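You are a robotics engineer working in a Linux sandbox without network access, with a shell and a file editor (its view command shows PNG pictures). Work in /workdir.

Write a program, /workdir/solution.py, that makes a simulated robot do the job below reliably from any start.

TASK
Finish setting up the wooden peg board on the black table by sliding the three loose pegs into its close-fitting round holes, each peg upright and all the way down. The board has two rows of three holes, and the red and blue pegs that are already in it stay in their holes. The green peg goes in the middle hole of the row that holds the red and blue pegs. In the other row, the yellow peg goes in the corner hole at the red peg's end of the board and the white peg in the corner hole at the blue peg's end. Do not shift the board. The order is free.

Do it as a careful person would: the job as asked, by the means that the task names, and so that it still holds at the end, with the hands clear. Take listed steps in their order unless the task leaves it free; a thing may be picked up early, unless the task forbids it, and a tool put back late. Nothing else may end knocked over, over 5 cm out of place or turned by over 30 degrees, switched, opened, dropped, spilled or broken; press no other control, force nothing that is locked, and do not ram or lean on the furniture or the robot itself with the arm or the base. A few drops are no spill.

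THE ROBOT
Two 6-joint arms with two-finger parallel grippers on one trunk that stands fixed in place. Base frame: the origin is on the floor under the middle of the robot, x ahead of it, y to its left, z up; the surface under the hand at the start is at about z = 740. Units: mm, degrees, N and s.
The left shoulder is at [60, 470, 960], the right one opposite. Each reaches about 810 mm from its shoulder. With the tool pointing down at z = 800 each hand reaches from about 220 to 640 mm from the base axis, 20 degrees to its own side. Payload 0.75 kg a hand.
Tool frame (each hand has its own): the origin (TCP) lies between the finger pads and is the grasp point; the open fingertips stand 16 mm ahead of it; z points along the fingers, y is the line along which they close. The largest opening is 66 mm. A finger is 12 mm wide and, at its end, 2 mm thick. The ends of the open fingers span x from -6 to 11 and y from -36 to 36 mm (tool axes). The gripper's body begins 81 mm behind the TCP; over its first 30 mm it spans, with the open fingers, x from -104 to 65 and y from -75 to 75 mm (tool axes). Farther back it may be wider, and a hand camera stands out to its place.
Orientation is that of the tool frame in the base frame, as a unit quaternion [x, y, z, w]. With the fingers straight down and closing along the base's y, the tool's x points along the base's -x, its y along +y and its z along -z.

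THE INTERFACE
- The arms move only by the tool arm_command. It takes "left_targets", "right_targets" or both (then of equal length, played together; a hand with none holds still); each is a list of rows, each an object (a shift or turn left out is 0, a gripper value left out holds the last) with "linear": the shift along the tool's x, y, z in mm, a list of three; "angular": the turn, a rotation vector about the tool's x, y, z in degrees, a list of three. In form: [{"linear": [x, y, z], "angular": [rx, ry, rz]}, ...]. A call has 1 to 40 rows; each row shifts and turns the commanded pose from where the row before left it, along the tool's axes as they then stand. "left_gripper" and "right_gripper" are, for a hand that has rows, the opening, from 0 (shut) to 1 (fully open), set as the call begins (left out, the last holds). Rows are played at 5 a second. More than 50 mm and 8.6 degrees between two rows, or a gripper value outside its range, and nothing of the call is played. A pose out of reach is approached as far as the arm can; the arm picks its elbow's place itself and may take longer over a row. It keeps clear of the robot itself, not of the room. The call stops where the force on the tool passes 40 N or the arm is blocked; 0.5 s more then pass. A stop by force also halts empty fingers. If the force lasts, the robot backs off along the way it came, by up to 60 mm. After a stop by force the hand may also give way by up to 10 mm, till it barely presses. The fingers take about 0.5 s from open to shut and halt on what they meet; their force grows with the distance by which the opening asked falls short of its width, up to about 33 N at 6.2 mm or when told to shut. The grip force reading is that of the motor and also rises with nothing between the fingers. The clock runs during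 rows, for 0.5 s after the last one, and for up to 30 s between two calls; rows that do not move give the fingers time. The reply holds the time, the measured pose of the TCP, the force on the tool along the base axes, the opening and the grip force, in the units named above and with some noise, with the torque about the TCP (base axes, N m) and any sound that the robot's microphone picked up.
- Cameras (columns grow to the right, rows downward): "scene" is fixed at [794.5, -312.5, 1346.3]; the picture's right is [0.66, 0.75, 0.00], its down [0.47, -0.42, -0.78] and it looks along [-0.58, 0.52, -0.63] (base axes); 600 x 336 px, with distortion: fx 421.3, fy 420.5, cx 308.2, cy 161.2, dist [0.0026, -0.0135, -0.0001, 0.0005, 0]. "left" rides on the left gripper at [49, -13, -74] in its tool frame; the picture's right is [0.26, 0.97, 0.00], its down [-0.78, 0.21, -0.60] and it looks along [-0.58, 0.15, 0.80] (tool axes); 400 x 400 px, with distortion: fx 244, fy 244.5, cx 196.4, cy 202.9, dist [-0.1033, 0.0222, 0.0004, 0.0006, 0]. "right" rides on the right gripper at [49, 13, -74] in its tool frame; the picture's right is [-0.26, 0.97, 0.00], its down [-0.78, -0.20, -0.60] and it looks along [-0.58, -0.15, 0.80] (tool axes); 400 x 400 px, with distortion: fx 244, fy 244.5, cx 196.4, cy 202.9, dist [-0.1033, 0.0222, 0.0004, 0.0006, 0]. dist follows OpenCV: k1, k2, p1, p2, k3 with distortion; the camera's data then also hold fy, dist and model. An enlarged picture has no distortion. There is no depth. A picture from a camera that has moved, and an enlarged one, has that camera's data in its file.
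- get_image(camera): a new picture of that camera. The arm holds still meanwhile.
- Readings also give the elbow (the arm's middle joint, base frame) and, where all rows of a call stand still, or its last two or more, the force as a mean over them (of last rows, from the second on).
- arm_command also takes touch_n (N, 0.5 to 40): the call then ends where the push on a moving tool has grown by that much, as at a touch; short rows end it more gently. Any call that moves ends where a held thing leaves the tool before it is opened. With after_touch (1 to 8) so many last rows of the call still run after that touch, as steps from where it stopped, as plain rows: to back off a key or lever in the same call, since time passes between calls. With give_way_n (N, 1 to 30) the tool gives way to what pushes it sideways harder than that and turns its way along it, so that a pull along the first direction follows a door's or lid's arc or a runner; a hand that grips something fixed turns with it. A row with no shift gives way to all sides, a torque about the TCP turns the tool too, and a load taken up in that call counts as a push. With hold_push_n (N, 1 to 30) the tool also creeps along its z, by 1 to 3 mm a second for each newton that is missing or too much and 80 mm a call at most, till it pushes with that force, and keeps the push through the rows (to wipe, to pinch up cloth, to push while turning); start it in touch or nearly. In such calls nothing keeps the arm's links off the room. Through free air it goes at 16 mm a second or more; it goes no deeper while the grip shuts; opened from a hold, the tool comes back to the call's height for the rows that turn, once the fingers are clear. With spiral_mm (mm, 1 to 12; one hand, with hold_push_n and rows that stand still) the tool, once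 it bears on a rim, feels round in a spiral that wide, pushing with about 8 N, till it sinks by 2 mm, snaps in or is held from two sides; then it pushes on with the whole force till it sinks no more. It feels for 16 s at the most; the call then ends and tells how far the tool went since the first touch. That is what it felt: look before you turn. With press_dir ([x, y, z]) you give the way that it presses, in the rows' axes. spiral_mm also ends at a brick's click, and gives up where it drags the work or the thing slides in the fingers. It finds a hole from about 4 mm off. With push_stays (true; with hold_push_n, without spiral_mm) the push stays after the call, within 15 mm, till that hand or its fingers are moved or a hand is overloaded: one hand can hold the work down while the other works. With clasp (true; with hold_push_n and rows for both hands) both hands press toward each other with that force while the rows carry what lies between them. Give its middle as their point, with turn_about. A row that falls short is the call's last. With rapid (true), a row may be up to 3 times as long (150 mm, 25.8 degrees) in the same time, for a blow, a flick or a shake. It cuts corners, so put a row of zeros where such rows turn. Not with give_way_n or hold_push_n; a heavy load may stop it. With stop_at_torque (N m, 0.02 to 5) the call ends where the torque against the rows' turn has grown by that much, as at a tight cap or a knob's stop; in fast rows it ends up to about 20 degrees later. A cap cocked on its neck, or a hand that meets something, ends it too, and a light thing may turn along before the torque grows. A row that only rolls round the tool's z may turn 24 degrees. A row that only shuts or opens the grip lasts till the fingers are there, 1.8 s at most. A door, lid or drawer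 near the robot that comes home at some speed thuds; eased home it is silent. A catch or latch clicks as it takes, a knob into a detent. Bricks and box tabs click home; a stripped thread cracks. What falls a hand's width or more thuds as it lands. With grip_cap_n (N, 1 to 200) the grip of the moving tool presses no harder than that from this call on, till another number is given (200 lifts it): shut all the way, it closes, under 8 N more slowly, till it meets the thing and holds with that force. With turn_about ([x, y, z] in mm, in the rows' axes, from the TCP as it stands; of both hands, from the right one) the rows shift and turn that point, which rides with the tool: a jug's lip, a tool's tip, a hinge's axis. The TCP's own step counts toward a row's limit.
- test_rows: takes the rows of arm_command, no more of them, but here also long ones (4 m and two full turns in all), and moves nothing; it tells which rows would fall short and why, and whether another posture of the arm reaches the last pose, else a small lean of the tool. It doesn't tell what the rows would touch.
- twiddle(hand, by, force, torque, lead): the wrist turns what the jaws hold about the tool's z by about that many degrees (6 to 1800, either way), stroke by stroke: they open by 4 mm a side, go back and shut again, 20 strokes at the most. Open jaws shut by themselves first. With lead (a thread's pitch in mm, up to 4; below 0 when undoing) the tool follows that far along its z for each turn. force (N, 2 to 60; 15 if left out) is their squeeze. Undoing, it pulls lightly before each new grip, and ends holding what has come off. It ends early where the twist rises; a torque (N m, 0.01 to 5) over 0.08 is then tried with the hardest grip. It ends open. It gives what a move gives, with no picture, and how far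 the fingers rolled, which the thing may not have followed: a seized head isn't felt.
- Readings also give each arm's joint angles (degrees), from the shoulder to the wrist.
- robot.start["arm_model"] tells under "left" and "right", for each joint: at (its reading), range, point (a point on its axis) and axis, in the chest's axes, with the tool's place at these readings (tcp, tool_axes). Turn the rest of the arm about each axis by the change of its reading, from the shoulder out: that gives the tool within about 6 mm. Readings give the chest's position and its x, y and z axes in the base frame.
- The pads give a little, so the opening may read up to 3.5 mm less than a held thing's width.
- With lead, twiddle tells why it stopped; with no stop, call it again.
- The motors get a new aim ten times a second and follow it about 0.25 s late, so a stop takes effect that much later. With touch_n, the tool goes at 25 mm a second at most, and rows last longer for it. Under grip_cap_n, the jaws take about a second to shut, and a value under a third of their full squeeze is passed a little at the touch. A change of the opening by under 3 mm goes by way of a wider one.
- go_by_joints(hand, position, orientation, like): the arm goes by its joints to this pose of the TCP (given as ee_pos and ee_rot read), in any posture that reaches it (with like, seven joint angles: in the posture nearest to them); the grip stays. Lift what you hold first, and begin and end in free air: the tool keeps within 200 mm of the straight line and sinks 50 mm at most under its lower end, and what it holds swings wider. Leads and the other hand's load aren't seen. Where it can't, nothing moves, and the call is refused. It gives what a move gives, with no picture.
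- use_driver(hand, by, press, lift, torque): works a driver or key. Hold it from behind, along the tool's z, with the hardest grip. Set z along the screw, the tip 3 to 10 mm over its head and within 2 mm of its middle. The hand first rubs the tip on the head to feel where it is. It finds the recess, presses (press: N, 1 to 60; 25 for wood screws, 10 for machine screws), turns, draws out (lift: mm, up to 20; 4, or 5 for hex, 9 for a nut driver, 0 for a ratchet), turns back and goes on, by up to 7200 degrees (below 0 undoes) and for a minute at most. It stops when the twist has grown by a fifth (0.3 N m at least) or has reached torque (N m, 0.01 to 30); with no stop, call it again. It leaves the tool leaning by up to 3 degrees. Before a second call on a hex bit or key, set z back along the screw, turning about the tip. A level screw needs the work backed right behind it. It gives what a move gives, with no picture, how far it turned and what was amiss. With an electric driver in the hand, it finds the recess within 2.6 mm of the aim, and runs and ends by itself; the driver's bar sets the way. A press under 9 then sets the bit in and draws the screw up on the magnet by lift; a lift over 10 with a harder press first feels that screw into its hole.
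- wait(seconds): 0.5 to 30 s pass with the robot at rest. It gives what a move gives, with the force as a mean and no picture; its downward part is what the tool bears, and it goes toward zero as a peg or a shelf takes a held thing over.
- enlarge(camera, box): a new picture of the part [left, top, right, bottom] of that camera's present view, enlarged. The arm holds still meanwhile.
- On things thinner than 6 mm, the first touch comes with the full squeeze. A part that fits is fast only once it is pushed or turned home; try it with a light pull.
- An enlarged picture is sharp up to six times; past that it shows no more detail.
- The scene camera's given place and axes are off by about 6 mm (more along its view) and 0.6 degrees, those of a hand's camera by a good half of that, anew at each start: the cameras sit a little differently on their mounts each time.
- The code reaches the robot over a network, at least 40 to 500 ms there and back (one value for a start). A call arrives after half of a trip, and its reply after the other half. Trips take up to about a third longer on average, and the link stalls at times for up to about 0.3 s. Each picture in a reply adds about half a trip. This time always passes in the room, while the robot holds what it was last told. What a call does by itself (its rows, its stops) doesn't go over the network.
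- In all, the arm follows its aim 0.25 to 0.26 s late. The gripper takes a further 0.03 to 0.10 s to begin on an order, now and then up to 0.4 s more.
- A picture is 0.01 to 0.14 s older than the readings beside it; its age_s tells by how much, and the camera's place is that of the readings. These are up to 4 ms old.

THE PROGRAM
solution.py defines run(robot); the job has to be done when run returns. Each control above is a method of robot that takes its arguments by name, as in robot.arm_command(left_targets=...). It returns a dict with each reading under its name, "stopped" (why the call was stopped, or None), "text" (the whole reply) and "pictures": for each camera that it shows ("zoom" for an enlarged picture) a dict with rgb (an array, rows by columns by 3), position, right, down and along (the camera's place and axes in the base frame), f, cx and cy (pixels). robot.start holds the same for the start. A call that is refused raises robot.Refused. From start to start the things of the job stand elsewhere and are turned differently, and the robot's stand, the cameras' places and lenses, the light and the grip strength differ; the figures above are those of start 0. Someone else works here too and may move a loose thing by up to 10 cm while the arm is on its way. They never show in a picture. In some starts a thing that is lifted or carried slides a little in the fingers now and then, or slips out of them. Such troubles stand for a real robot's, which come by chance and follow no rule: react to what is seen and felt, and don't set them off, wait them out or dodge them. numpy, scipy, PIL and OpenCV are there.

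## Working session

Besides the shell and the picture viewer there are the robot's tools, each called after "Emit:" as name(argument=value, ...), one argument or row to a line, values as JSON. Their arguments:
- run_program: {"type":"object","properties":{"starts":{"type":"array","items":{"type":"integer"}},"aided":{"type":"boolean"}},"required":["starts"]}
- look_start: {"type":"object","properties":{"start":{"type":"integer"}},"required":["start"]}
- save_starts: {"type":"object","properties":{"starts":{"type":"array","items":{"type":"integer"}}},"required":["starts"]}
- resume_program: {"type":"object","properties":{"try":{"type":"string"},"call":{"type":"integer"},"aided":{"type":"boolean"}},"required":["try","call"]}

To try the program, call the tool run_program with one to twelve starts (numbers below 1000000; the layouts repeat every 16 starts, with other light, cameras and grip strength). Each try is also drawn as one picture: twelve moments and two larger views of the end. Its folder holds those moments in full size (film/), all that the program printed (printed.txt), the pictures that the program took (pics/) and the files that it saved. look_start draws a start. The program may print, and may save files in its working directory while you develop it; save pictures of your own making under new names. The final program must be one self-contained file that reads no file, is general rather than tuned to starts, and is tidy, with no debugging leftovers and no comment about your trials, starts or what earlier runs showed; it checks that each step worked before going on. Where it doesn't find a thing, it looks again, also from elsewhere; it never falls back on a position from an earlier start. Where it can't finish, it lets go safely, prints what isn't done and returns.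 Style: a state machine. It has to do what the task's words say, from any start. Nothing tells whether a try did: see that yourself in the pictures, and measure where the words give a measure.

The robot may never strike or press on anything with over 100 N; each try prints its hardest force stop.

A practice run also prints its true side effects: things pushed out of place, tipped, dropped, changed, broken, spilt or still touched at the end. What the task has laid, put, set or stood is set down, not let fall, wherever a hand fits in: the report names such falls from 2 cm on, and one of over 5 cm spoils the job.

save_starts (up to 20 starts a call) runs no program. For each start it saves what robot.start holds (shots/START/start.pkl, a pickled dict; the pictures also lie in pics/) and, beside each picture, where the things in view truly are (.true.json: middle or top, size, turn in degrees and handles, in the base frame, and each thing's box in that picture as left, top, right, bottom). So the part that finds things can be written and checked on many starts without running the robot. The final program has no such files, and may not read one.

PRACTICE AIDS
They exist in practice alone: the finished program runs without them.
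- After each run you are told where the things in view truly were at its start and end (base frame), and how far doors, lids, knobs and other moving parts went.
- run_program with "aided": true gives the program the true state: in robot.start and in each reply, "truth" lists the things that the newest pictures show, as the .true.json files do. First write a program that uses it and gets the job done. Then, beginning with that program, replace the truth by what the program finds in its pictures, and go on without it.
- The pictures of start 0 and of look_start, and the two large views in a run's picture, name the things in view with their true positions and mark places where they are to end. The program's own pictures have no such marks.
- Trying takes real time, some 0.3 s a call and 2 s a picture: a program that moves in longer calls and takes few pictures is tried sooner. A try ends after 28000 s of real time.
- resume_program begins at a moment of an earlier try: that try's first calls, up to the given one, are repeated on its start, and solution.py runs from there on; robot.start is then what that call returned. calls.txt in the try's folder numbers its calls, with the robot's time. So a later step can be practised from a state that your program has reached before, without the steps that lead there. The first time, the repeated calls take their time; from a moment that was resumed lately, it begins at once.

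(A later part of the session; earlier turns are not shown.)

View /workdir/pics/vw.png

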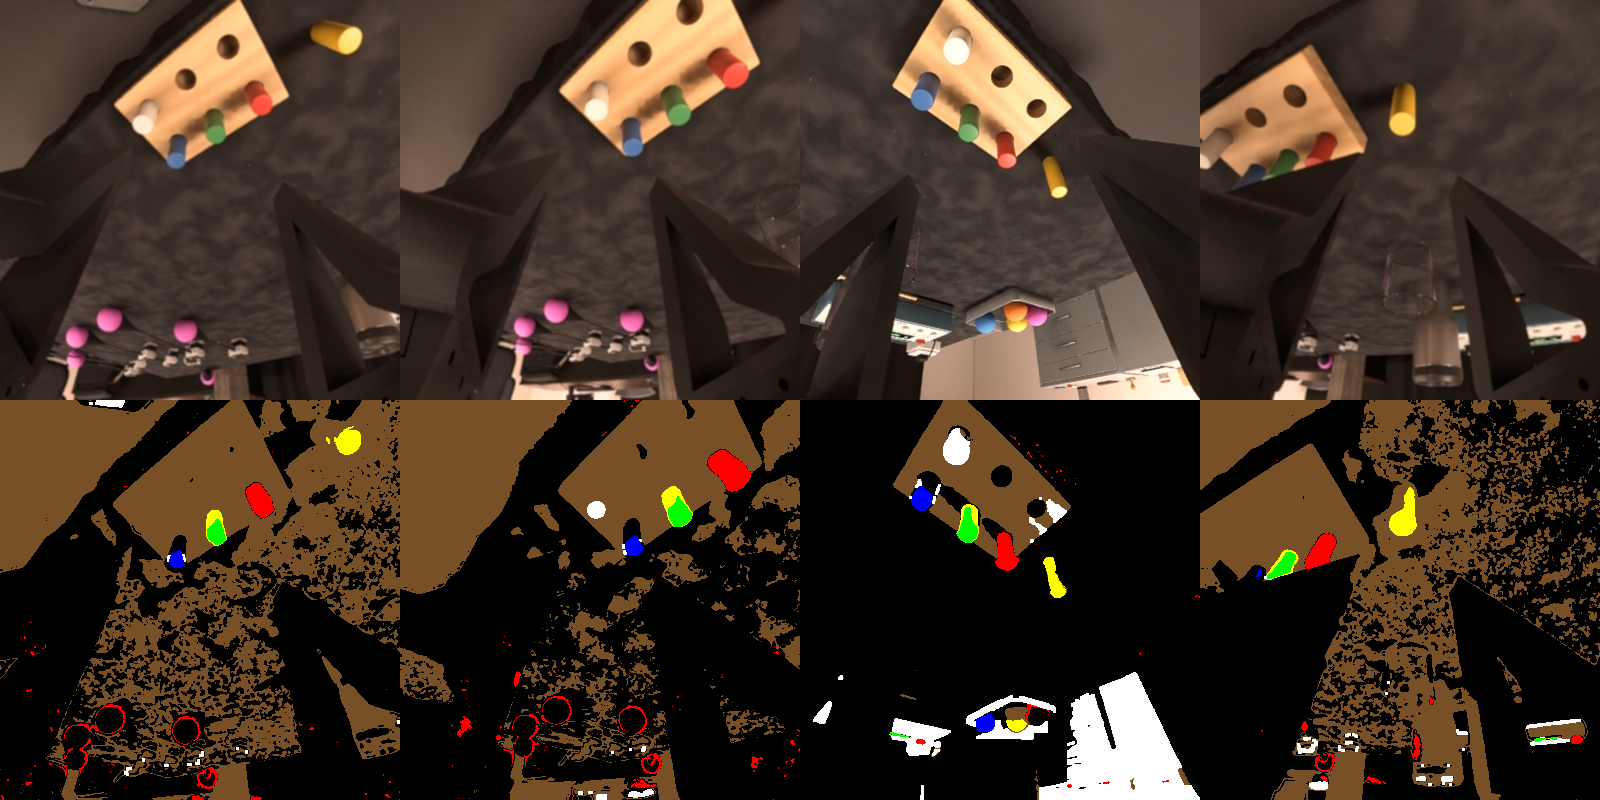

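```bash
cd /workdir && wc -l src/*.py && cat src/0_head.py src/1_vision.py
```

```text
  177 src/0_head.py
  440 src/1_vision.py
  248 src/2_arm.py
  115 src/3_layout.py
  475 src/4_job.py
 1455 total
"""Slide the green, yellow and white pegs into their holes in the peg board.

The scene camera gives a rough map. The hand cameras then fit the outlines of peg and board, which
shows where the hand truly is, and the arm closes the rest with small joint steps. Job is the state
machine. Lengths are in mm, angles in degrees, poses are 4 x 4 matrices.
"""
import itertools

import cv2
import numpy as np
from numpy.linalg import inv, norm
from scipy.sparse.csgraph import shortest_path
from scipy.spatial.transform import Rotation

ORIGIN, UP = np.zeros(3), np.array([0.0, 0.0, 1.0])
TABLE_Z = 740.0

# A peg's frame lies in the middle of its foot, z along the peg.
PEG_RADIUS, PEG_LENGTH, PEG_CHAMFER = 9.5, 60.0, 0.7

# The board's frame lies in the middle of its top, x toward the row of the red and blue pegs.
BOARD_HALF, BOARD_HEIGHT, BOARD_BEVEL = np.array([50.0, 75.0]), 26.0, 1.0
HOLE_RADIUS, HOLE_DEPTH, HOLE_PITCH = 10.4, 20.0, 48.0
HOLE_OF = {"red": (1, 1), "green": (1, 0), "blue": (1, -1),
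           "yellow": (-1, 1), "spare": (-1, 0), "white": (-1, -1)}
WEDGES = [(tilt, 100 / tilt) for tilt in range(11, 22)]  # tilts and depths at which a peg can stick in a hole
FIXED, LOOSE = ("red", "blue"), ("green", "white", "yellow")

# A finger in the tool frame, y counted outward from its pad: the corners of the edges that the hand
# camera sees, those edges (from, to, samples), and the corners of its bulk.
FINGER_CORNERS = np.array([[7.8, 0.7, 18.0], [-1.6, -0.1, 15.9], [-20.4, 5.2, -34.3], [13.4, 15.1, -11.6],
                           [1.8, 1.8, -2.1], [-17.9, 7.4, -55.2], [4.8, 2.8, -14.5]])
FINGER_EDGES = ((1, 2, 32), (0, 1, 8), (0, 3, 32), (4, 5, 24), (4, 6, 16))
FINGER_BULK = np.array([[7.8, 0.7, 18.0], [-1.6, -0.1, 15.9], [-30.0, 7.5, -60.0], [20.0, 32.0, -45.0],
                        [24.0, 4.0, -45.0], [-30.0, 38.0, -60.0]])
PINCH = np.array([2.0, 0.0, 8.0])
FULL_OPENING, PICK_OPENING, PLACE_OPENING = 66.0, 42.0, 31.0
FIRM_GRIP, LIGHT_GRIP = 200.0, 4.0

WORK_AREA = np.array([[190.0, -520.0], [720.0, 520.0]])
SHELF_EDGE = np.array([195.0, 835.0])
HOLD_HEIGHT, ROUTE_GAP, LEAST_SPARE_REACH = 41.0, 40.0, 16.0
HOVER_GAP, CROSSING_GAP, ENTRY_DEPTH, HOME_DEPTH = 7.5, 0.8, 7.0, 14.0
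BOARD_Z = TABLE_Z + BOARD_HEIGHT
CARRY_Z, TURNING_Z, FREE_Z = BOARD_Z + 18.0, 870.0, 880.0
MOST_STATES, MOST_MISHAPS, MOST_SURVEYS, MOST_APPROACHES = 220, 15, 9, 9

# Angles between the fingers and a held peg: to put it into its hole, to stand it on the table from where it
# stood or from where it lay, and to lay it elsewhere.
LEANS, SHIFTING_LEANS = (10, 15, 20, 25, 30, 35), (15, 30, 45)
RAISING_LEANS, LAYING_LEANS = (55, 65), (80, 105, 125)


# ---------------------------------------------------------------- geometry

def unit(v):
    return v / norm(v, axis=-1, keepdims=True)


def pose(rotation=None, position=(0, 0, 0)):
    result = np.eye(4)
    if rotation is not None:
        result[:3, :3] = rotation
    result[:3, 3] = position
    return result


def shifted(frame, by):
    return pose(position=by) @ frame


def apply(frame, points):
    return points @ frame[:3, :3].T + frame[:3, 3]


def turn(vector):
    return cv2.Rodrigues(np.radians(np.array(vector, float)))[0]


def turn_vector(rotation):
    return Rotation.from_matrix(rotation).as_rotvec(degrees=True)


def squared_up(columns):
    """The rotation whose axes are nearest to these."""
    return Rotation.from_matrix(np.column_stack(columns)).as_matrix()


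def difference(goal, frame, point=ORIGIN):
    """The shift of a frame's point and the turn that bring it to the goal, in base axes."""
    return np.append(apply(goal, point) - apply(frame, point), turn_vector(goal[:3, :3] @ frame[:3, :3].T))


def turn_onto(a, b):
    """The smallest rotation that takes direction a to direction b."""
    return Rotation.align_vectors([b], [a])[0].as_matrix()


def angle_between(a, b):
    return np.degrees(np.arccos(np.clip(unit(a) @ unit(b), -1, 1)))


def wrapped(degrees):
    return (degrees + 180) % 360 - 180


def heading(degrees):
    return np.array([np.cos(np.radians(degrees)), np.sin(np.radians(degrees)), 0.0])


def bearing(vector):
    return np.degrees(np.arctan2(vector[1], vector[0]))


def ring(radius, count, z=0.0):
    return np.array([radius * heading(a) + z * UP for a in np.arange(count) * 360 / count])


def grid(*axes):
    return np.stack(np.meshgrid(*axes, indexing="ij"), -1).reshape(-1, len(axes))


def span(reach, step):
    return np.arange(-reach, reach + step / 2, step)


def tool_rotation(azimuth, lean):
    """Fingers down and leaning toward the azimuth, closing across it, the hand camera behind them."""
    z = np.sin(np.radians(lean)) * heading(azimuth) - np.cos(np.radians(lean)) * UP
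    y = heading(azimuth + 90)
    return np.column_stack([np.cross(y, z), y, z])


def placing(rotation, point, at):
    """The pose of that rotation which brings one of its points to a place."""
    return pose(rotation, at - rotation @ point)


def peg_body(start=0.0):
    slim = PEG_RADIUS - PEG_CHAMFER
    return np.vstack([ring(slim, 48, start), ring(PEG_RADIUS, 48, start + PEG_CHAMFER),
                      ring(PEG_RADIUS, 48, PEG_LENGTH - PEG_CHAMFER), ring(slim, 48, PEG_LENGTH)])


PEG, SEATED_PEG = peg_body(), peg_body(HOLE_DEPTH)
PEG_MIDDLE, PEG_HOLD = UP * PEG_LENGTH / 2, UP * HOLD_HEIGHT
BOARD = np.vstack([grid([-1, 1], [-1, 1], [-1, 1]) * ([*BOARD_HALF, BOARD_HEIGHT / 2] - BOARD_BEVEL * (1 - face))
                   for face in np.eye(3)]) - BOARD_HEIGHT / 2 * UP
FINGER_POINTS = np.vstack([np.linspace(a, b, 8) for a, b in itertools.combinations(FINGER_BULK, 2)])
PALM_POINTS = grid(np.linspace(-104, 65, 13), np.linspace(-75, 75, 11), [-81, -111])


class Board:
    """The board's pose, and the side (+1 or -1 along its y) on which the red peg stands."""

    def __init__(self, frame, red_side):
        self.frame, self.red_side = frame, red_side

    def moved(self, frame):
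        return Board(frame, self.red_side)

    def hole(self, name):
        """The middle of a hole's rim, in the board's frame."""
        row, column = HOLE_OF[name]
        return HOLE_PITCH * np.array([row / 2, column * self.red_side, 0.0])

    def mouth(self, name):
        return apply(self.frame, self.hole(name))

    def seat(self, name):
        """The pose of a peg that is all the way down in that hole."""
        return self.frame @ pose(position=self.hole(name) - HOLE_DEPTH * UP)

    def distance(self, points):
        """How far points lie outside the board's outline."""
        local = np.abs(apply(inv(self.frame), points)[..., :2])
        return norm(np.maximum(local - BOARD_HALF, 0), axis=-1)


# ---------------------------------------------------------------- vision

SPECK = np.ones((3, 3), np.uint8)
EDGE_NOISE, WHITENESS, WHITE_LEVELS = 1.0, 2.7, (1.0, 1.45, 1.7, 2.1, 2.8)


def despeckled(mask):
    return cv2.morphologyEx(np.uint8(mask), cv2.MORPH_OPEN, SPECK) > 0


class View:
    """A picture with its camera. A hand's view also has its tool pose and the fingers' opening."""

    def __init__(self, picture):
        self.rgb = picture["rgb"]
        self.smooth = cv2.GaussianBlur(self.rgb.astype(np.float32), (0, 0), 0.7)
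        self.size = np.array(self.rgb.shape[1::-1])
        self.focal = np.array([picture["f"], picture.get("fy", picture["f"])], float)
        self.centre = np.array([picture["cx"], picture["cy"]], float)
        self.distortion = np.array(picture.get("dist", np.zeros(5)), float)
        self.camera = pose(squared_up([picture[axis] for axis in ("right", "down", "along")]), picture["position"])
        self.tool, self.opening = None, None
        self.masks, self.lightness = self._colour_masks()

    def _colour_masks(self):
        """A mask for each colour, and how many times lighter each pixel is than the ground around it."""
        hue, saturation, value = cv2.split(cv2.cvtColor(self.smooth, cv2.COLOR_RGB2HSV))
        yellowness = (self.smooth[..., 1] - self.smooth[..., 2]) / np.maximum(value, 1)
        dull = (saturation < 0.25) & (value < 130)
        table = np.median(self.smooth[dull], axis=0) + 1 if dull.any() else np.full(3, 50.0)
        balanced = cv2.cvtColor((self.smooth / table).astype(np.float32), cv2.COLOR_RGB2HSV)[..., 1]
        grey = np.minimum(saturation, balanced)
        lit = value > 30
        yellow = lit & (hue > 36) & (hue < 70) & (yellowness > np.interp(hue, [42, 50], [0.37, 0.31]))
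        pale = grey < np.interp(value, [150, 235], [0.3, 0.16])
        ground = np.maximum(cv2.morphologyEx(value * pale, cv2.MORPH_OPEN, np.ones((71, 71), np.uint8)), table.max())
        timber = lit & (hue > 18) & (hue < 64) & ~pale & ~yellow
        glow = np.percentile(value[timber], 80) if timber.any() else 255
        return {"red": lit & ((hue < 16) | (hue > 345)) & (saturation > 0.35),
                "green": lit & (hue > 70) & (hue < 165) & (saturation > np.interp(value, [110, 190], [0.27, 0.18])),
                "blue": lit & (hue > 195) & (hue < 240) & (saturation > 0.3),
                "yellow": yellow,
                "pale": pale,
                "white": despeckled(pale & (value > 1.45 * ground)),
                "wood": timber & (value > 0.68 * glow) | pale & (value > 200)}, value / ground

    def patches(self, colour):
        """(mask, middle) of each patch of a colour. White is cut at several levels, to part it from grey."""
        whites = (despeckled(self.masks["pale"] & (self.lightness > level)) for level in WHITE_LEVELS)
        for mask in whites if colour == "white" else [self.masks[colour]]:
            mask = cv2.morphologyEx(np.uint8(mask), cv2.MORPH_CLOSE, SPECK)
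            _, labels, stats, centres = cv2.connectedComponentsWithStats(mask)
            for label in np.flatnonzero(stats[1:, cv2.CC_STAT_AREA] > 25) + 1:
                patch = labels == label
                if colour != "white" or np.percentile(self.lightness[patch], 95) > WHITENESS:
                    yield patch, centres[label]

    def project(self, points):
        local = apply(inv(self.camera), points)
        depth = np.maximum(local[..., 2], 1.0)
        x, y = local[..., 0] / depth, local[..., 1] / depth
        k1, k2, p1, p2, k3 = self.distortion
        r = np.minimum(x * x + y * y, 2.5)
        gain = 1 + r * (k1 + r * (k2 + r * k3))
        bent = np.stack([x * gain + 2 * p1 * x * y + p2 * (r + 2 * x * x),
                         y * gain + 2 * p2 * x * y + p1 * (r + 2 * y * y)], -1)
        return bent * self.focal + self.centre

    def point_at(self, pixel, z):
        """Where the ray through a pixel meets the level z, or None."""
        plain = ((pixel - self.centre) / self.focal).reshape(1, 1, 2)
        ray = self.camera[:3, :3] @ [*cv2.undistortPoints(plain, np.eye(3), self.distortion).ravel(), 1]
        if ray[2] > -0.15:
            return None
        return self.camera[:3, 3] + ray * (z - self.camera[2, 3]) / ray[2]

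    def scale_at(self, point):
        """Pixels per mm."""
        return self.focal[0] / max(apply(inv(self.camera), point)[2], 1.0)

    def contains(self, pixels):
        return np.all((pixels > 2) & (pixels < self.size - 3), axis=-1)

    def sample(self, image, pixels):
        if not pixels.size:
            return np.zeros(pixels.shape[:-1] + image.shape[2:])
        pixels = np.atleast_2d(pixels.astype(np.float32))
        flat = pixels.ndim == 2
        values = cv2.remap(image.astype(np.float32, copy=False), pixels[None] if flat else pixels, None,
                           cv2.INTER_LINEAR, borderMode=cv2.BORDER_REPLICATE)
        return values[0] if flat else values

    def normals(self, points, tangents):
        """The pixels of points on a curve, and the curve's normals there."""
        pixels = self.project(points)
        along = unit(self.project(points + 0.1 * unit(tangents)) - pixels)
        return pixels, along[:, ::-1] * [1, -1]

    def outline(self, corners, spacing):
        """Points and tangents on the outline of a convex body, about `spacing` mm apart."""
        local = apply(inv(self.camera), corners)
        flat = local[:, :2] / np.maximum(local[:, 2:], 1.0)
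        loop = cv2.convexHull(flat.astype(np.float32), returnPoints=False).ravel()
        loop = np.append(loop, loop[0])
        lengths = np.append(0, np.cumsum(norm(np.diff(corners[loop], axis=0), axis=1)))
        at = np.arange(0, lengths[-1], spacing)
        side = np.searchsorted(lengths, at, side="right") - 1
        tangents = corners[loop[side + 1]] - corners[loop[side]]
        share = (at - lengths[side]) / (lengths[side + 1] - lengths[side])
        return corners[loop[side]] + share[:, None] * tangents, tangents

    def cover(self, bodies, margin=0):
        """The pixels that convex bodies cover."""
        mask = np.zeros(self.rgb.shape[:2], np.uint8)
        for corners in bodies:
            polygon = np.clip(self.project(self.outline(corners, 1.0)[0]), -2000, 2000)
            cv2.fillPoly(mask, [np.round(polygon * 8).astype(np.int32)], 1, shift=3)
        return cv2.dilate(mask, np.ones((2 * margin + 1,) * 2, np.uint8)) > 0

    def finger_parts(self, corners):
        """Finger corners, placed on both fingers."""
        if self.tool is None:
            return []
        return [apply(self.tool, (corners + [0, self.opening / 2, 0]) * [1, side, 1]) for side in (1, -1)]

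    def hidden(self, bodies=(), margin=3):
        return self.cover([*self.finger_parts(FINGER_BULK), *bodies], margin)


def find_mount_error(view):
    """How far the hand camera sits from its stated place (tool axes), judged by the fingers' edges."""
    points, tangents = [], []
    for corners in view.finger_parts(FINGER_CORNERS):
        for a, b, count in FINGER_EDGES:
            share = (np.arange(count)[:, None] + 0.5) / count
            points.append(corners[a] + share * (corners[b] - corners[a]))
            tangents.append(np.tile(corners[b] - corners[a], (count, 1)))
    points = np.vstack(points)
    normals = view.normals(points, np.vstack(tangents))[1]
    shade = np.log(view.smooth.mean(axis=2) + 10)
    slope = np.dstack([cv2.Sobel(shade, -1, 1, 0), cv2.Sobel(shade, -1, 0, 1)]) / 8

    def scores(errors):
        pixels = view.project(points - errors[:, None])
        contrast = (view.sample(slope, pixels) * normals).sum(-1) * view.contains(pixels)
        return np.abs(np.clip(contrast, -0.03, 0.03).reshape(len(errors), -1, 8).mean(2)).mean(1)

    best = np.zeros(3)
    for reach, step in ((9.0, 0.6), (0.8, 0.2)):
        across = span(reach, step)
        errors = best + grid(across, across, span(1.7 * reach, 2.5 * step)) @ view.camera[:3, :3].T
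        best = errors[np.concatenate([scores(part) for part in np.array_split(errors, 20)]).argmax()]
    return view.tool[:3, :3].T @ best


def find_pegs(view, colour, level=TABLE_Z, seated=False):
    """Patches of a colour that have a peg's size and shape: (match, pose) for each way that a peg could
< truncated lines 344-360 >
...int_at(aim, level + height)
                if place is None:
                    break
                frame = placing(rotation, PEG_MIDDLE, place)
                shape = view.cover([apply(frame, body)]) & visible
                if not shape.any():
                    break
                aim = aim + centre - np.argwhere(shape).mean(0)[::-1]
            else:
                fits.append(((shape & patch).sum() / (shape | patch).sum(), frame))
        found += [fit for fit in fits if fit[0] > 0.2]
    return sorted(found, key=lambda fit: -fit[0])


def steepest(profiles, offsets):
    """Where each profile peaks, finer than its samples, and how high."""
    rows = np.arange(len(profiles))
    top = np.clip(profiles.argmax(1), 1, profiles.shape[1] - 2)
    before, peak, after = (profiles[rows, top + k] for k in (-1, 0, 1))
    rest = np.clip(0.5 * (before - after) / np.minimum(before - 2 * peak + after, -1e-6), -1, 1)
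    return offsets[top] + rest * (offsets[1] - offsets[0]), peak


def edge_profiles(view, image, pixels, normals, reach):
    """How the image changes along the normals, within `reach` of the pixels."""
    offsets = span(np.ceil(reach) + 0.5, 0.5)
    values = view.sample(image, pixels[:, None] + offsets[:, None] * normals[:, None])
    return values[:, 2:] - values[:, :-2], offsets[1:-1]


def fit_pose(view, frame, points, normals, targets, weights, tolerance, prior):
    """Move a frame till its points lie on the edges found. The prior is (a pose, a point of it, how far
    that may be off in mm and degrees). Returns the frame with the misses, in pixels."""
    anchor, point, doubt = prior
    stiffness = np.repeat(EDGE_NOISE / np.array(doubt), 3) ** 2

    def stepped(step):
        pivot = apply(frame, point)
        return placing(turn(step[3:]), pivot, pivot + step[:3]) @ frame

    def misses(step):
        return ((view.project(apply(stepped(step), points)) - targets) * normals).sum(1)

    for _ in range(3):
        miss = misses(np.zeros(6))
        slopes = np.column_stack([(misses(0.01 * axis) - miss) / 0.01 for axis in np.eye(6)])
        trust = weights / (1 + (miss / tolerance) ** 2) ** 2
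        pull = stiffness * difference(anchor, frame, point) - slopes.T @ (trust * miss)
        frame = stepped(np.linalg.solve(slopes.T @ (slopes * trust[:, None]) + np.diag(stiffness), pull))
    return frame, misses(np.zeros(6))


def peg_edges(view, frame, start):
    """Points, tangents and weights, in the peg's frame, of the edges that the camera sees from `start` mm
    up: the two sides, the rim of an end that faces it, and the near arc of one that faces away."""
    eye = apply(inv(frame), view.camera[:3, 3])
    distance, edges = norm(eye[:2]), []
    half = np.degrees(np.arccos(PEG_RADIUS / distance)) if distance > 1.5 * PEG_RADIUS else 0
    inset = PEG_CHAMFER / 2
    for z, faces in ((inset, eye[2] < 0), (PEG_LENGTH - inset, eye[2] > PEG_LENGTH)):
        for angle in np.arange(-176, 180, 8):
            outward, near = heading(bearing(eye) + angle), abs(angle) < half
            if z > start and (faces or near):
                weight = 0.4 if faces and near else 1
                edges.append(((PEG_RADIUS - inset) * outward + z * UP, np.cross(UP, outward), weight))
    for angle, z in itertools.product((-half, half) if half else (), np.arange(start + 2, PEG_LENGTH - 1, 2.2)):
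        edges.append((PEG_RADIUS * heading(bearing(eye) + angle) + z * UP, UP, 1))
    return [np.array(part, float) for part in zip(*edges)]


def variants(frame, pivot, shifts, turns):
    """The frame shifted in each of these ways, and then turned about the pivot in each of those."""
    moved = np.tile(frame, (len(shifts), 1, 1))
    moved[:, :3, 3] += shifts
    return np.vstack([placing(turn(vector), pivot, pivot) @ moved for vector in turns])


def around(view, frame, reach):
    """Poses near that of a peg which stands or lies on something."""
    centre = apply(frame, PEG_MIDDLE)
    across = span(reach, 1.2 / view.scale_at(centre))
    sight = (view.camera[:3, 3] - centre) / (view.camera[2, 3] - centre[2])
    shifts = grid(across, across, span(reach, reach / 2)) @ np.array([[1, 0, 0], [0, 1, 0], sight])
    return variants(frame, centre, shifts, np.outer([0] if frame[2, 2] > 0.7 else span(9, 3), UP))


def in_fingers(view, frame, slip, swing):
    """Poses that a held peg takes as it slips and swings between the fingers."""
    closing = view.tool[:3, 1]
    shifts = grid(span(slip, 0.8), span(1.2, 0.6)) @ np.array([frame[:3, 2], closing])
    return variants(frame, apply(view.tool, PINCH), shifts, np.outer(span(swing, 1.75), closing))


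def fit_peg(view, colour, frame, trials, doubt, others=(), start=0.0):
    """The best of the trial poses around `frame`, refined on the peg's edges. Returns it with the share
    of the edges that agrees."""
    shade = np.log(view.smooth + 20)
    clear = 1 - view.hidden(others).astype(np.float32)
    facing = PEG_RADIUS * heading(bearing(apply(inv(frame), view.camera[:3, 3])))
    front = np.vstack([facing + np.outer(np.linspace(start + 2, PEG_LENGTH - 4, 14), UP), ring(6, 10, PEG_LENGTH)])
    points, tangents, weights = peg_edges(view, frame, start)
    normals = view.normals(apply(frame, points), tangents @ frame[:3, :3].T)[1]

    def seen(poses, local):
        pixels = view.project(local @ poses[:, :3, :3].transpose(0, 2, 1) + poses[:, None, :3, 3])
        return pixels, view.contains(pixels) * view.sample(clear, pixels)

    def colouring(poses):
        pixels, shown = seen(poses, front)
        return (view.sample(view.masks[colour], pixels) * shown).sum(1) / (shown.sum(1) + 1)

    def scores(poses):
        pixels, shown = seen(poses, points)
        contrast = norm(view.sample(shade, pixels + normals) - view.sample(shade, pixels - normals), axis=-1)
        edges = ((np.minimum(contrast / 0.3, 1) - 0.4) * shown * weights).mean(1)
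        return edges + 0.5 * colouring(poses) - 0.002 * norm(poses[:, :3, 3] - frame[:3, 3], axis=1)

    parts = np.array_split(trials, 1 + len(trials) // 2000)
    frame = trials[np.concatenate([scores(part) for part in parts]).argmax()]
    prior = (frame, PEG_HOLD, doubt)
    for search in (3, 2, 1, 2):
        points, tangents, weights = peg_edges(view, frame, start)
        pixels, normals = view.normals(apply(frame, points), tangents @ frame[:3, :3].T)
        weights = weights * seen(frame[None], points)[1][0]
        change, offsets = edge_profiles(view, view.smooth, pixels, normals, search)
        offset, strength = steepest(norm(change, axis=2), offsets)
        sharp = strength > 2 + 0.03 * view.sample(view.smooth, pixels).mean(1)
        frame, miss = fit_pose(view, frame, points, normals, pixels + offset[:, None] * normals, weights * sharp,
                               max(search / 3, 0.6), prior)
    agreement = weights @ (sharp & (np.abs(miss) < 0.7)) / max(weights.sum(), 0.3 * len(weights))
    return frame, agreement * min(1, 2 * colouring(frame[None])[0])


def in_front(view, bodies, frame):
    """The bodies that are nearer to the camera than a peg."""
    eye = view.camera[:2, 3]
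    return [body for body in bodies if norm(body.mean(0)[:2] - eye) < norm(apply(frame, PEG_MIDDLE)[:2] - eye)]


def standing_bodies(board, filled):
    return [apply(board.seat(name), SEATED_PEG) for name in filled]


def match_board(view, board, filled, others=(), reach=36.0):
    """Shift and turn the board till its colours match the picture. Returns it with the match (at most 1)."""
    holes = np.array([board.hole(name) for name in HOLE_OF])
    top = grid(span(45, 9), span(70, 10), [0.0])
    top = top[norm(top[:, None] - holes, axis=2).min(1) > HOLE_RADIUS + 3]
    spot = np.vstack([np.zeros(3), ring(6, 9)])
    pits = np.vstack([board.hole(name) + spot for name in HOLE_OF if name not in filled])
    x, y = BOARD_HALF + np.clip(3.5 / view.scale_at(board.frame[:3, 3]), 5, 12)
    border = np.vstack([grid([-x, x], span(70, 7), [0, -BOARD_HEIGHT]), grid(span(49, 7), [-y, y], [0, -BOARD_HEIGHT])])
    body = view.cover([apply(board.frame, BOARD)], 1)
    border = border[view.sample(body, view.project(apply(board.frame, border))) < 0.5]
    hidden = view.hidden(others)
    behind_pegs = view.cover(standing_bodies(board, filled), 1)
    wood = np.where(hidden, 0, 2.0 * view.masks["wood"] - 1).astype(np.float32)
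    tests = []
    for points, image in ((top, wood), (pits, -2 * wood), (border, -wood)):
        tests.append((points[view.sample(behind_pegs, view.project(apply(board.frame, points))) < 0.5], image))
    for name in FIXED:
        tests.append((board.hole(name) + grid([0], [0], np.arange(8, 40, 4)), 3.0 * view.masks[name]))
    tests = [(points, image.astype(np.float32)) for points, image in tests if len(points)]

    def scores(frame, shifts):
        total, possible = 0.0, 0.0
        for points, image in tests:
            pixels = view.project(apply(frame, points) + shifts[:, None])
            shown = view.contains(pixels) * (1 - view.sample(hidden, pixels))
            total = total + (view.sample(image, pixels) * shown).sum(1)
            possible = possible + shown.sum(1) * np.abs(image).max()
        return total, possible

    frame, match = board.frame, 0.0
    for extent, step, rise, yaw in ((reach, 4.0, 8.0, 6.0), (4.5, 1.5, 3.0, 2.0)):
        shifts = grid(span(extent, step), span(extent, step), span(rise, rise))
        trials = []
        for angle in span(yaw, yaw):
            turned = frame @ pose(turn(angle * UP))
            total, possible = scores(turned, shifts)
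            quality = total / (possible + 40)
            trials.append((quality.max(), shifted(turned, shifts[quality.argmax()])))
        match, frame = max(trials, key=lambda trial: trial[0])
    return board.moved(frame), match


def find_board(view, filled):
    """The board anywhere in the picture, by way of its red and blue pegs, or None."""
    reds, blues = (find_pegs(view, colour, BOARD_Z, seated=True)[:3] for colour in FIXED)
    best, best_match = None, 0.45
    for (_, red), (_, blue), side in itertools.product(reds, blues, (1, -1)):
        row = red[:3, 3] - blue[:3, 3]
        if abs(norm(row) - 2 * HOLE_PITCH) > 20:
            continue
        rotation = turn((bearing(side * row) - 90) * UP)
        between = (red[:3, 3] + blue[:3, 3]) / 2 + HOLE_DEPTH * UP
        guess = Board(placing(rotation, np.array([HOLE_PITCH / 2, 0, 0]), between), side)
        board, match = match_board(view, guess, filled, reach=8.0)
        if match > best_match:
            best, best_match = board, match
    if best is None:
        return None
    centre = view.point_at(view.project(best.frame[:3, 3]), BOARD_Z)
    return best.moved(pose(best.frame[:3, :3], centre))


def board_edges(view, board, filled, fine):
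    """Points, tangents and weights, in the board's frame, of its outline and of the rims of its open holes, and
    how many pixels farther in the top face begins. A fine fit takes those creases as edges of their own.
    All edges run with the darker side on the left."""
    circle, to_board = ring(1, 48), inv(board.frame)
    edges = [(board.hole(name) + HOLE_RADIUS * circle, np.cross(UP, circle), np.ones(48), np.zeros(48))
             for name in HOLE_OF if name not in filled]
    points, tangents = view.outline(apply(board.frame, BOARD), 2.5)
    points, tangents = apply(to_board, points), tangents @ to_board[:3, :3].T
    creases = np.column_stack([np.clip(points[:, :2], BOARD_BEVEL / 2 - BOARD_HALF, BOARD_HALF - BOARD_BEVEL / 2),
                               np.full(len(points), -BOARD_BEVEL / 2)])
    pixels, normals = view.normals(apply(board.frame, points), tangents @ board.frame[:3, :3].T)
    width = ((pixels - view.project(apply(board.frame, creases))) * normals).sum(1)
    if fine:
        edges.append((points, tangents, 0.6 * ((width > 4.5) | (width < 1.5)), 0 * width))
        edges.append((creases, tangents, 0.3 * (width > 4.5), 0 * width))
    else:
        edges.append((points, tangents, np.full(len(points), 0.6), width))
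    return [np.concatenate(part) for part in zip(*edges)]


def fit_board(view, board, filled, others, doubt):
    """Refine the board's pose on its edges. Returns it with the share of them that agrees."""
    brightness, shade = view.smooth[..., :2].mean(axis=2), 60 * np.log(view.smooth[..., 0] + 10)
    prior = (board.frame, ORIGIN, doubt)
    scale = min(view.scale_at(board.frame[:3, 3]), view.focal[0] / 100)
    for reach in (4, 4, 2.5, 1.5, 0, 0):
        search, image = max(scale * reach, 2), shade if reach else brightness
        points, tangents, weights, width = board_edges(view, board, filled, fine=not reach)
        pixels, normals = view.normals(apply(board.frame, points), tangents @ board.frame[:3, :3].T)
        hidden = view.hidden([*standing_bodies(board, filled), *others], int(search / 2) + 2)
        weights = weights * view.contains(pixels) * (view.sample(hidden, pixels) < 0.5)
        outer, offsets = edge_profiles(view, image, pixels, normals, search)
        inner = edge_profiles(view, image, pixels - width[:, None] * normals, normals, search)[0]
        offset, strength = steepest(-(outer + inner) / 2, offsets)
        frame, miss = fit_pose(view, board.frame, points, normals, pixels + offset[:, None] * normals,
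                               weights * (strength > 5), max(search / 2.5, 0.7), prior)
        board = board.moved(frame)
    return board, weights @ ((strength > 5) & (np.abs(miss) < 1.0)) / max(weights.sum(), 50)


def peg_in_hole(view, board, hole, colour, filled):
    """The pose of that peg if the view shows it in that hole, all the way down or wedged askew, or None."""
    seat, mask = board.seat(hole), view.masks[colour]
    if mask[view.cover([apply(seat, SEATED_PEG)])].sum() < 100 * view.scale_at(seat[:3, 3]) ** 2:
        return None
    home = [shifted(seat, shift) for shift in grid(span(2.4, 0.8), span(2.4, 0.8), [0])]
    wedged = [placing(turn(tilt * axis), depth * UP, board.mouth(hole))
              for (tilt, depth), axis in itertools.product(WEDGES, ring(1, 60))]
    others = in_front(view, standing_bodies(board, [name for name in filled if name != hole]), seat)
    expected, fits = colour == hole and hole in filled, []
    for trials, bonus in ((home, 0.2 if expected else 0.05), (wedged, 0.0)):
        frame, agreement = fit_peg(view, colour, seat, np.array(trials), (1.5, 2.0), others, HOLE_DEPTH)
        body = [apply(frame, peg_body(BOARD_Z - frame[2, 3]))]
        shape, border = view.cover(body), view.cover(body, 12) & ~view.cover(body, 2)
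        share, spill = (mask[part].sum() / max(shape.sum(), 1) for part in (shape, border))
        if share > 0.4 and spill < 0.15 or expected and share > 0.25:
            fits.append((bonus + agreement + share - 2 * spill, frame))
    return max(fits, key=lambda fit: fit[0])[1] if fits else None
```

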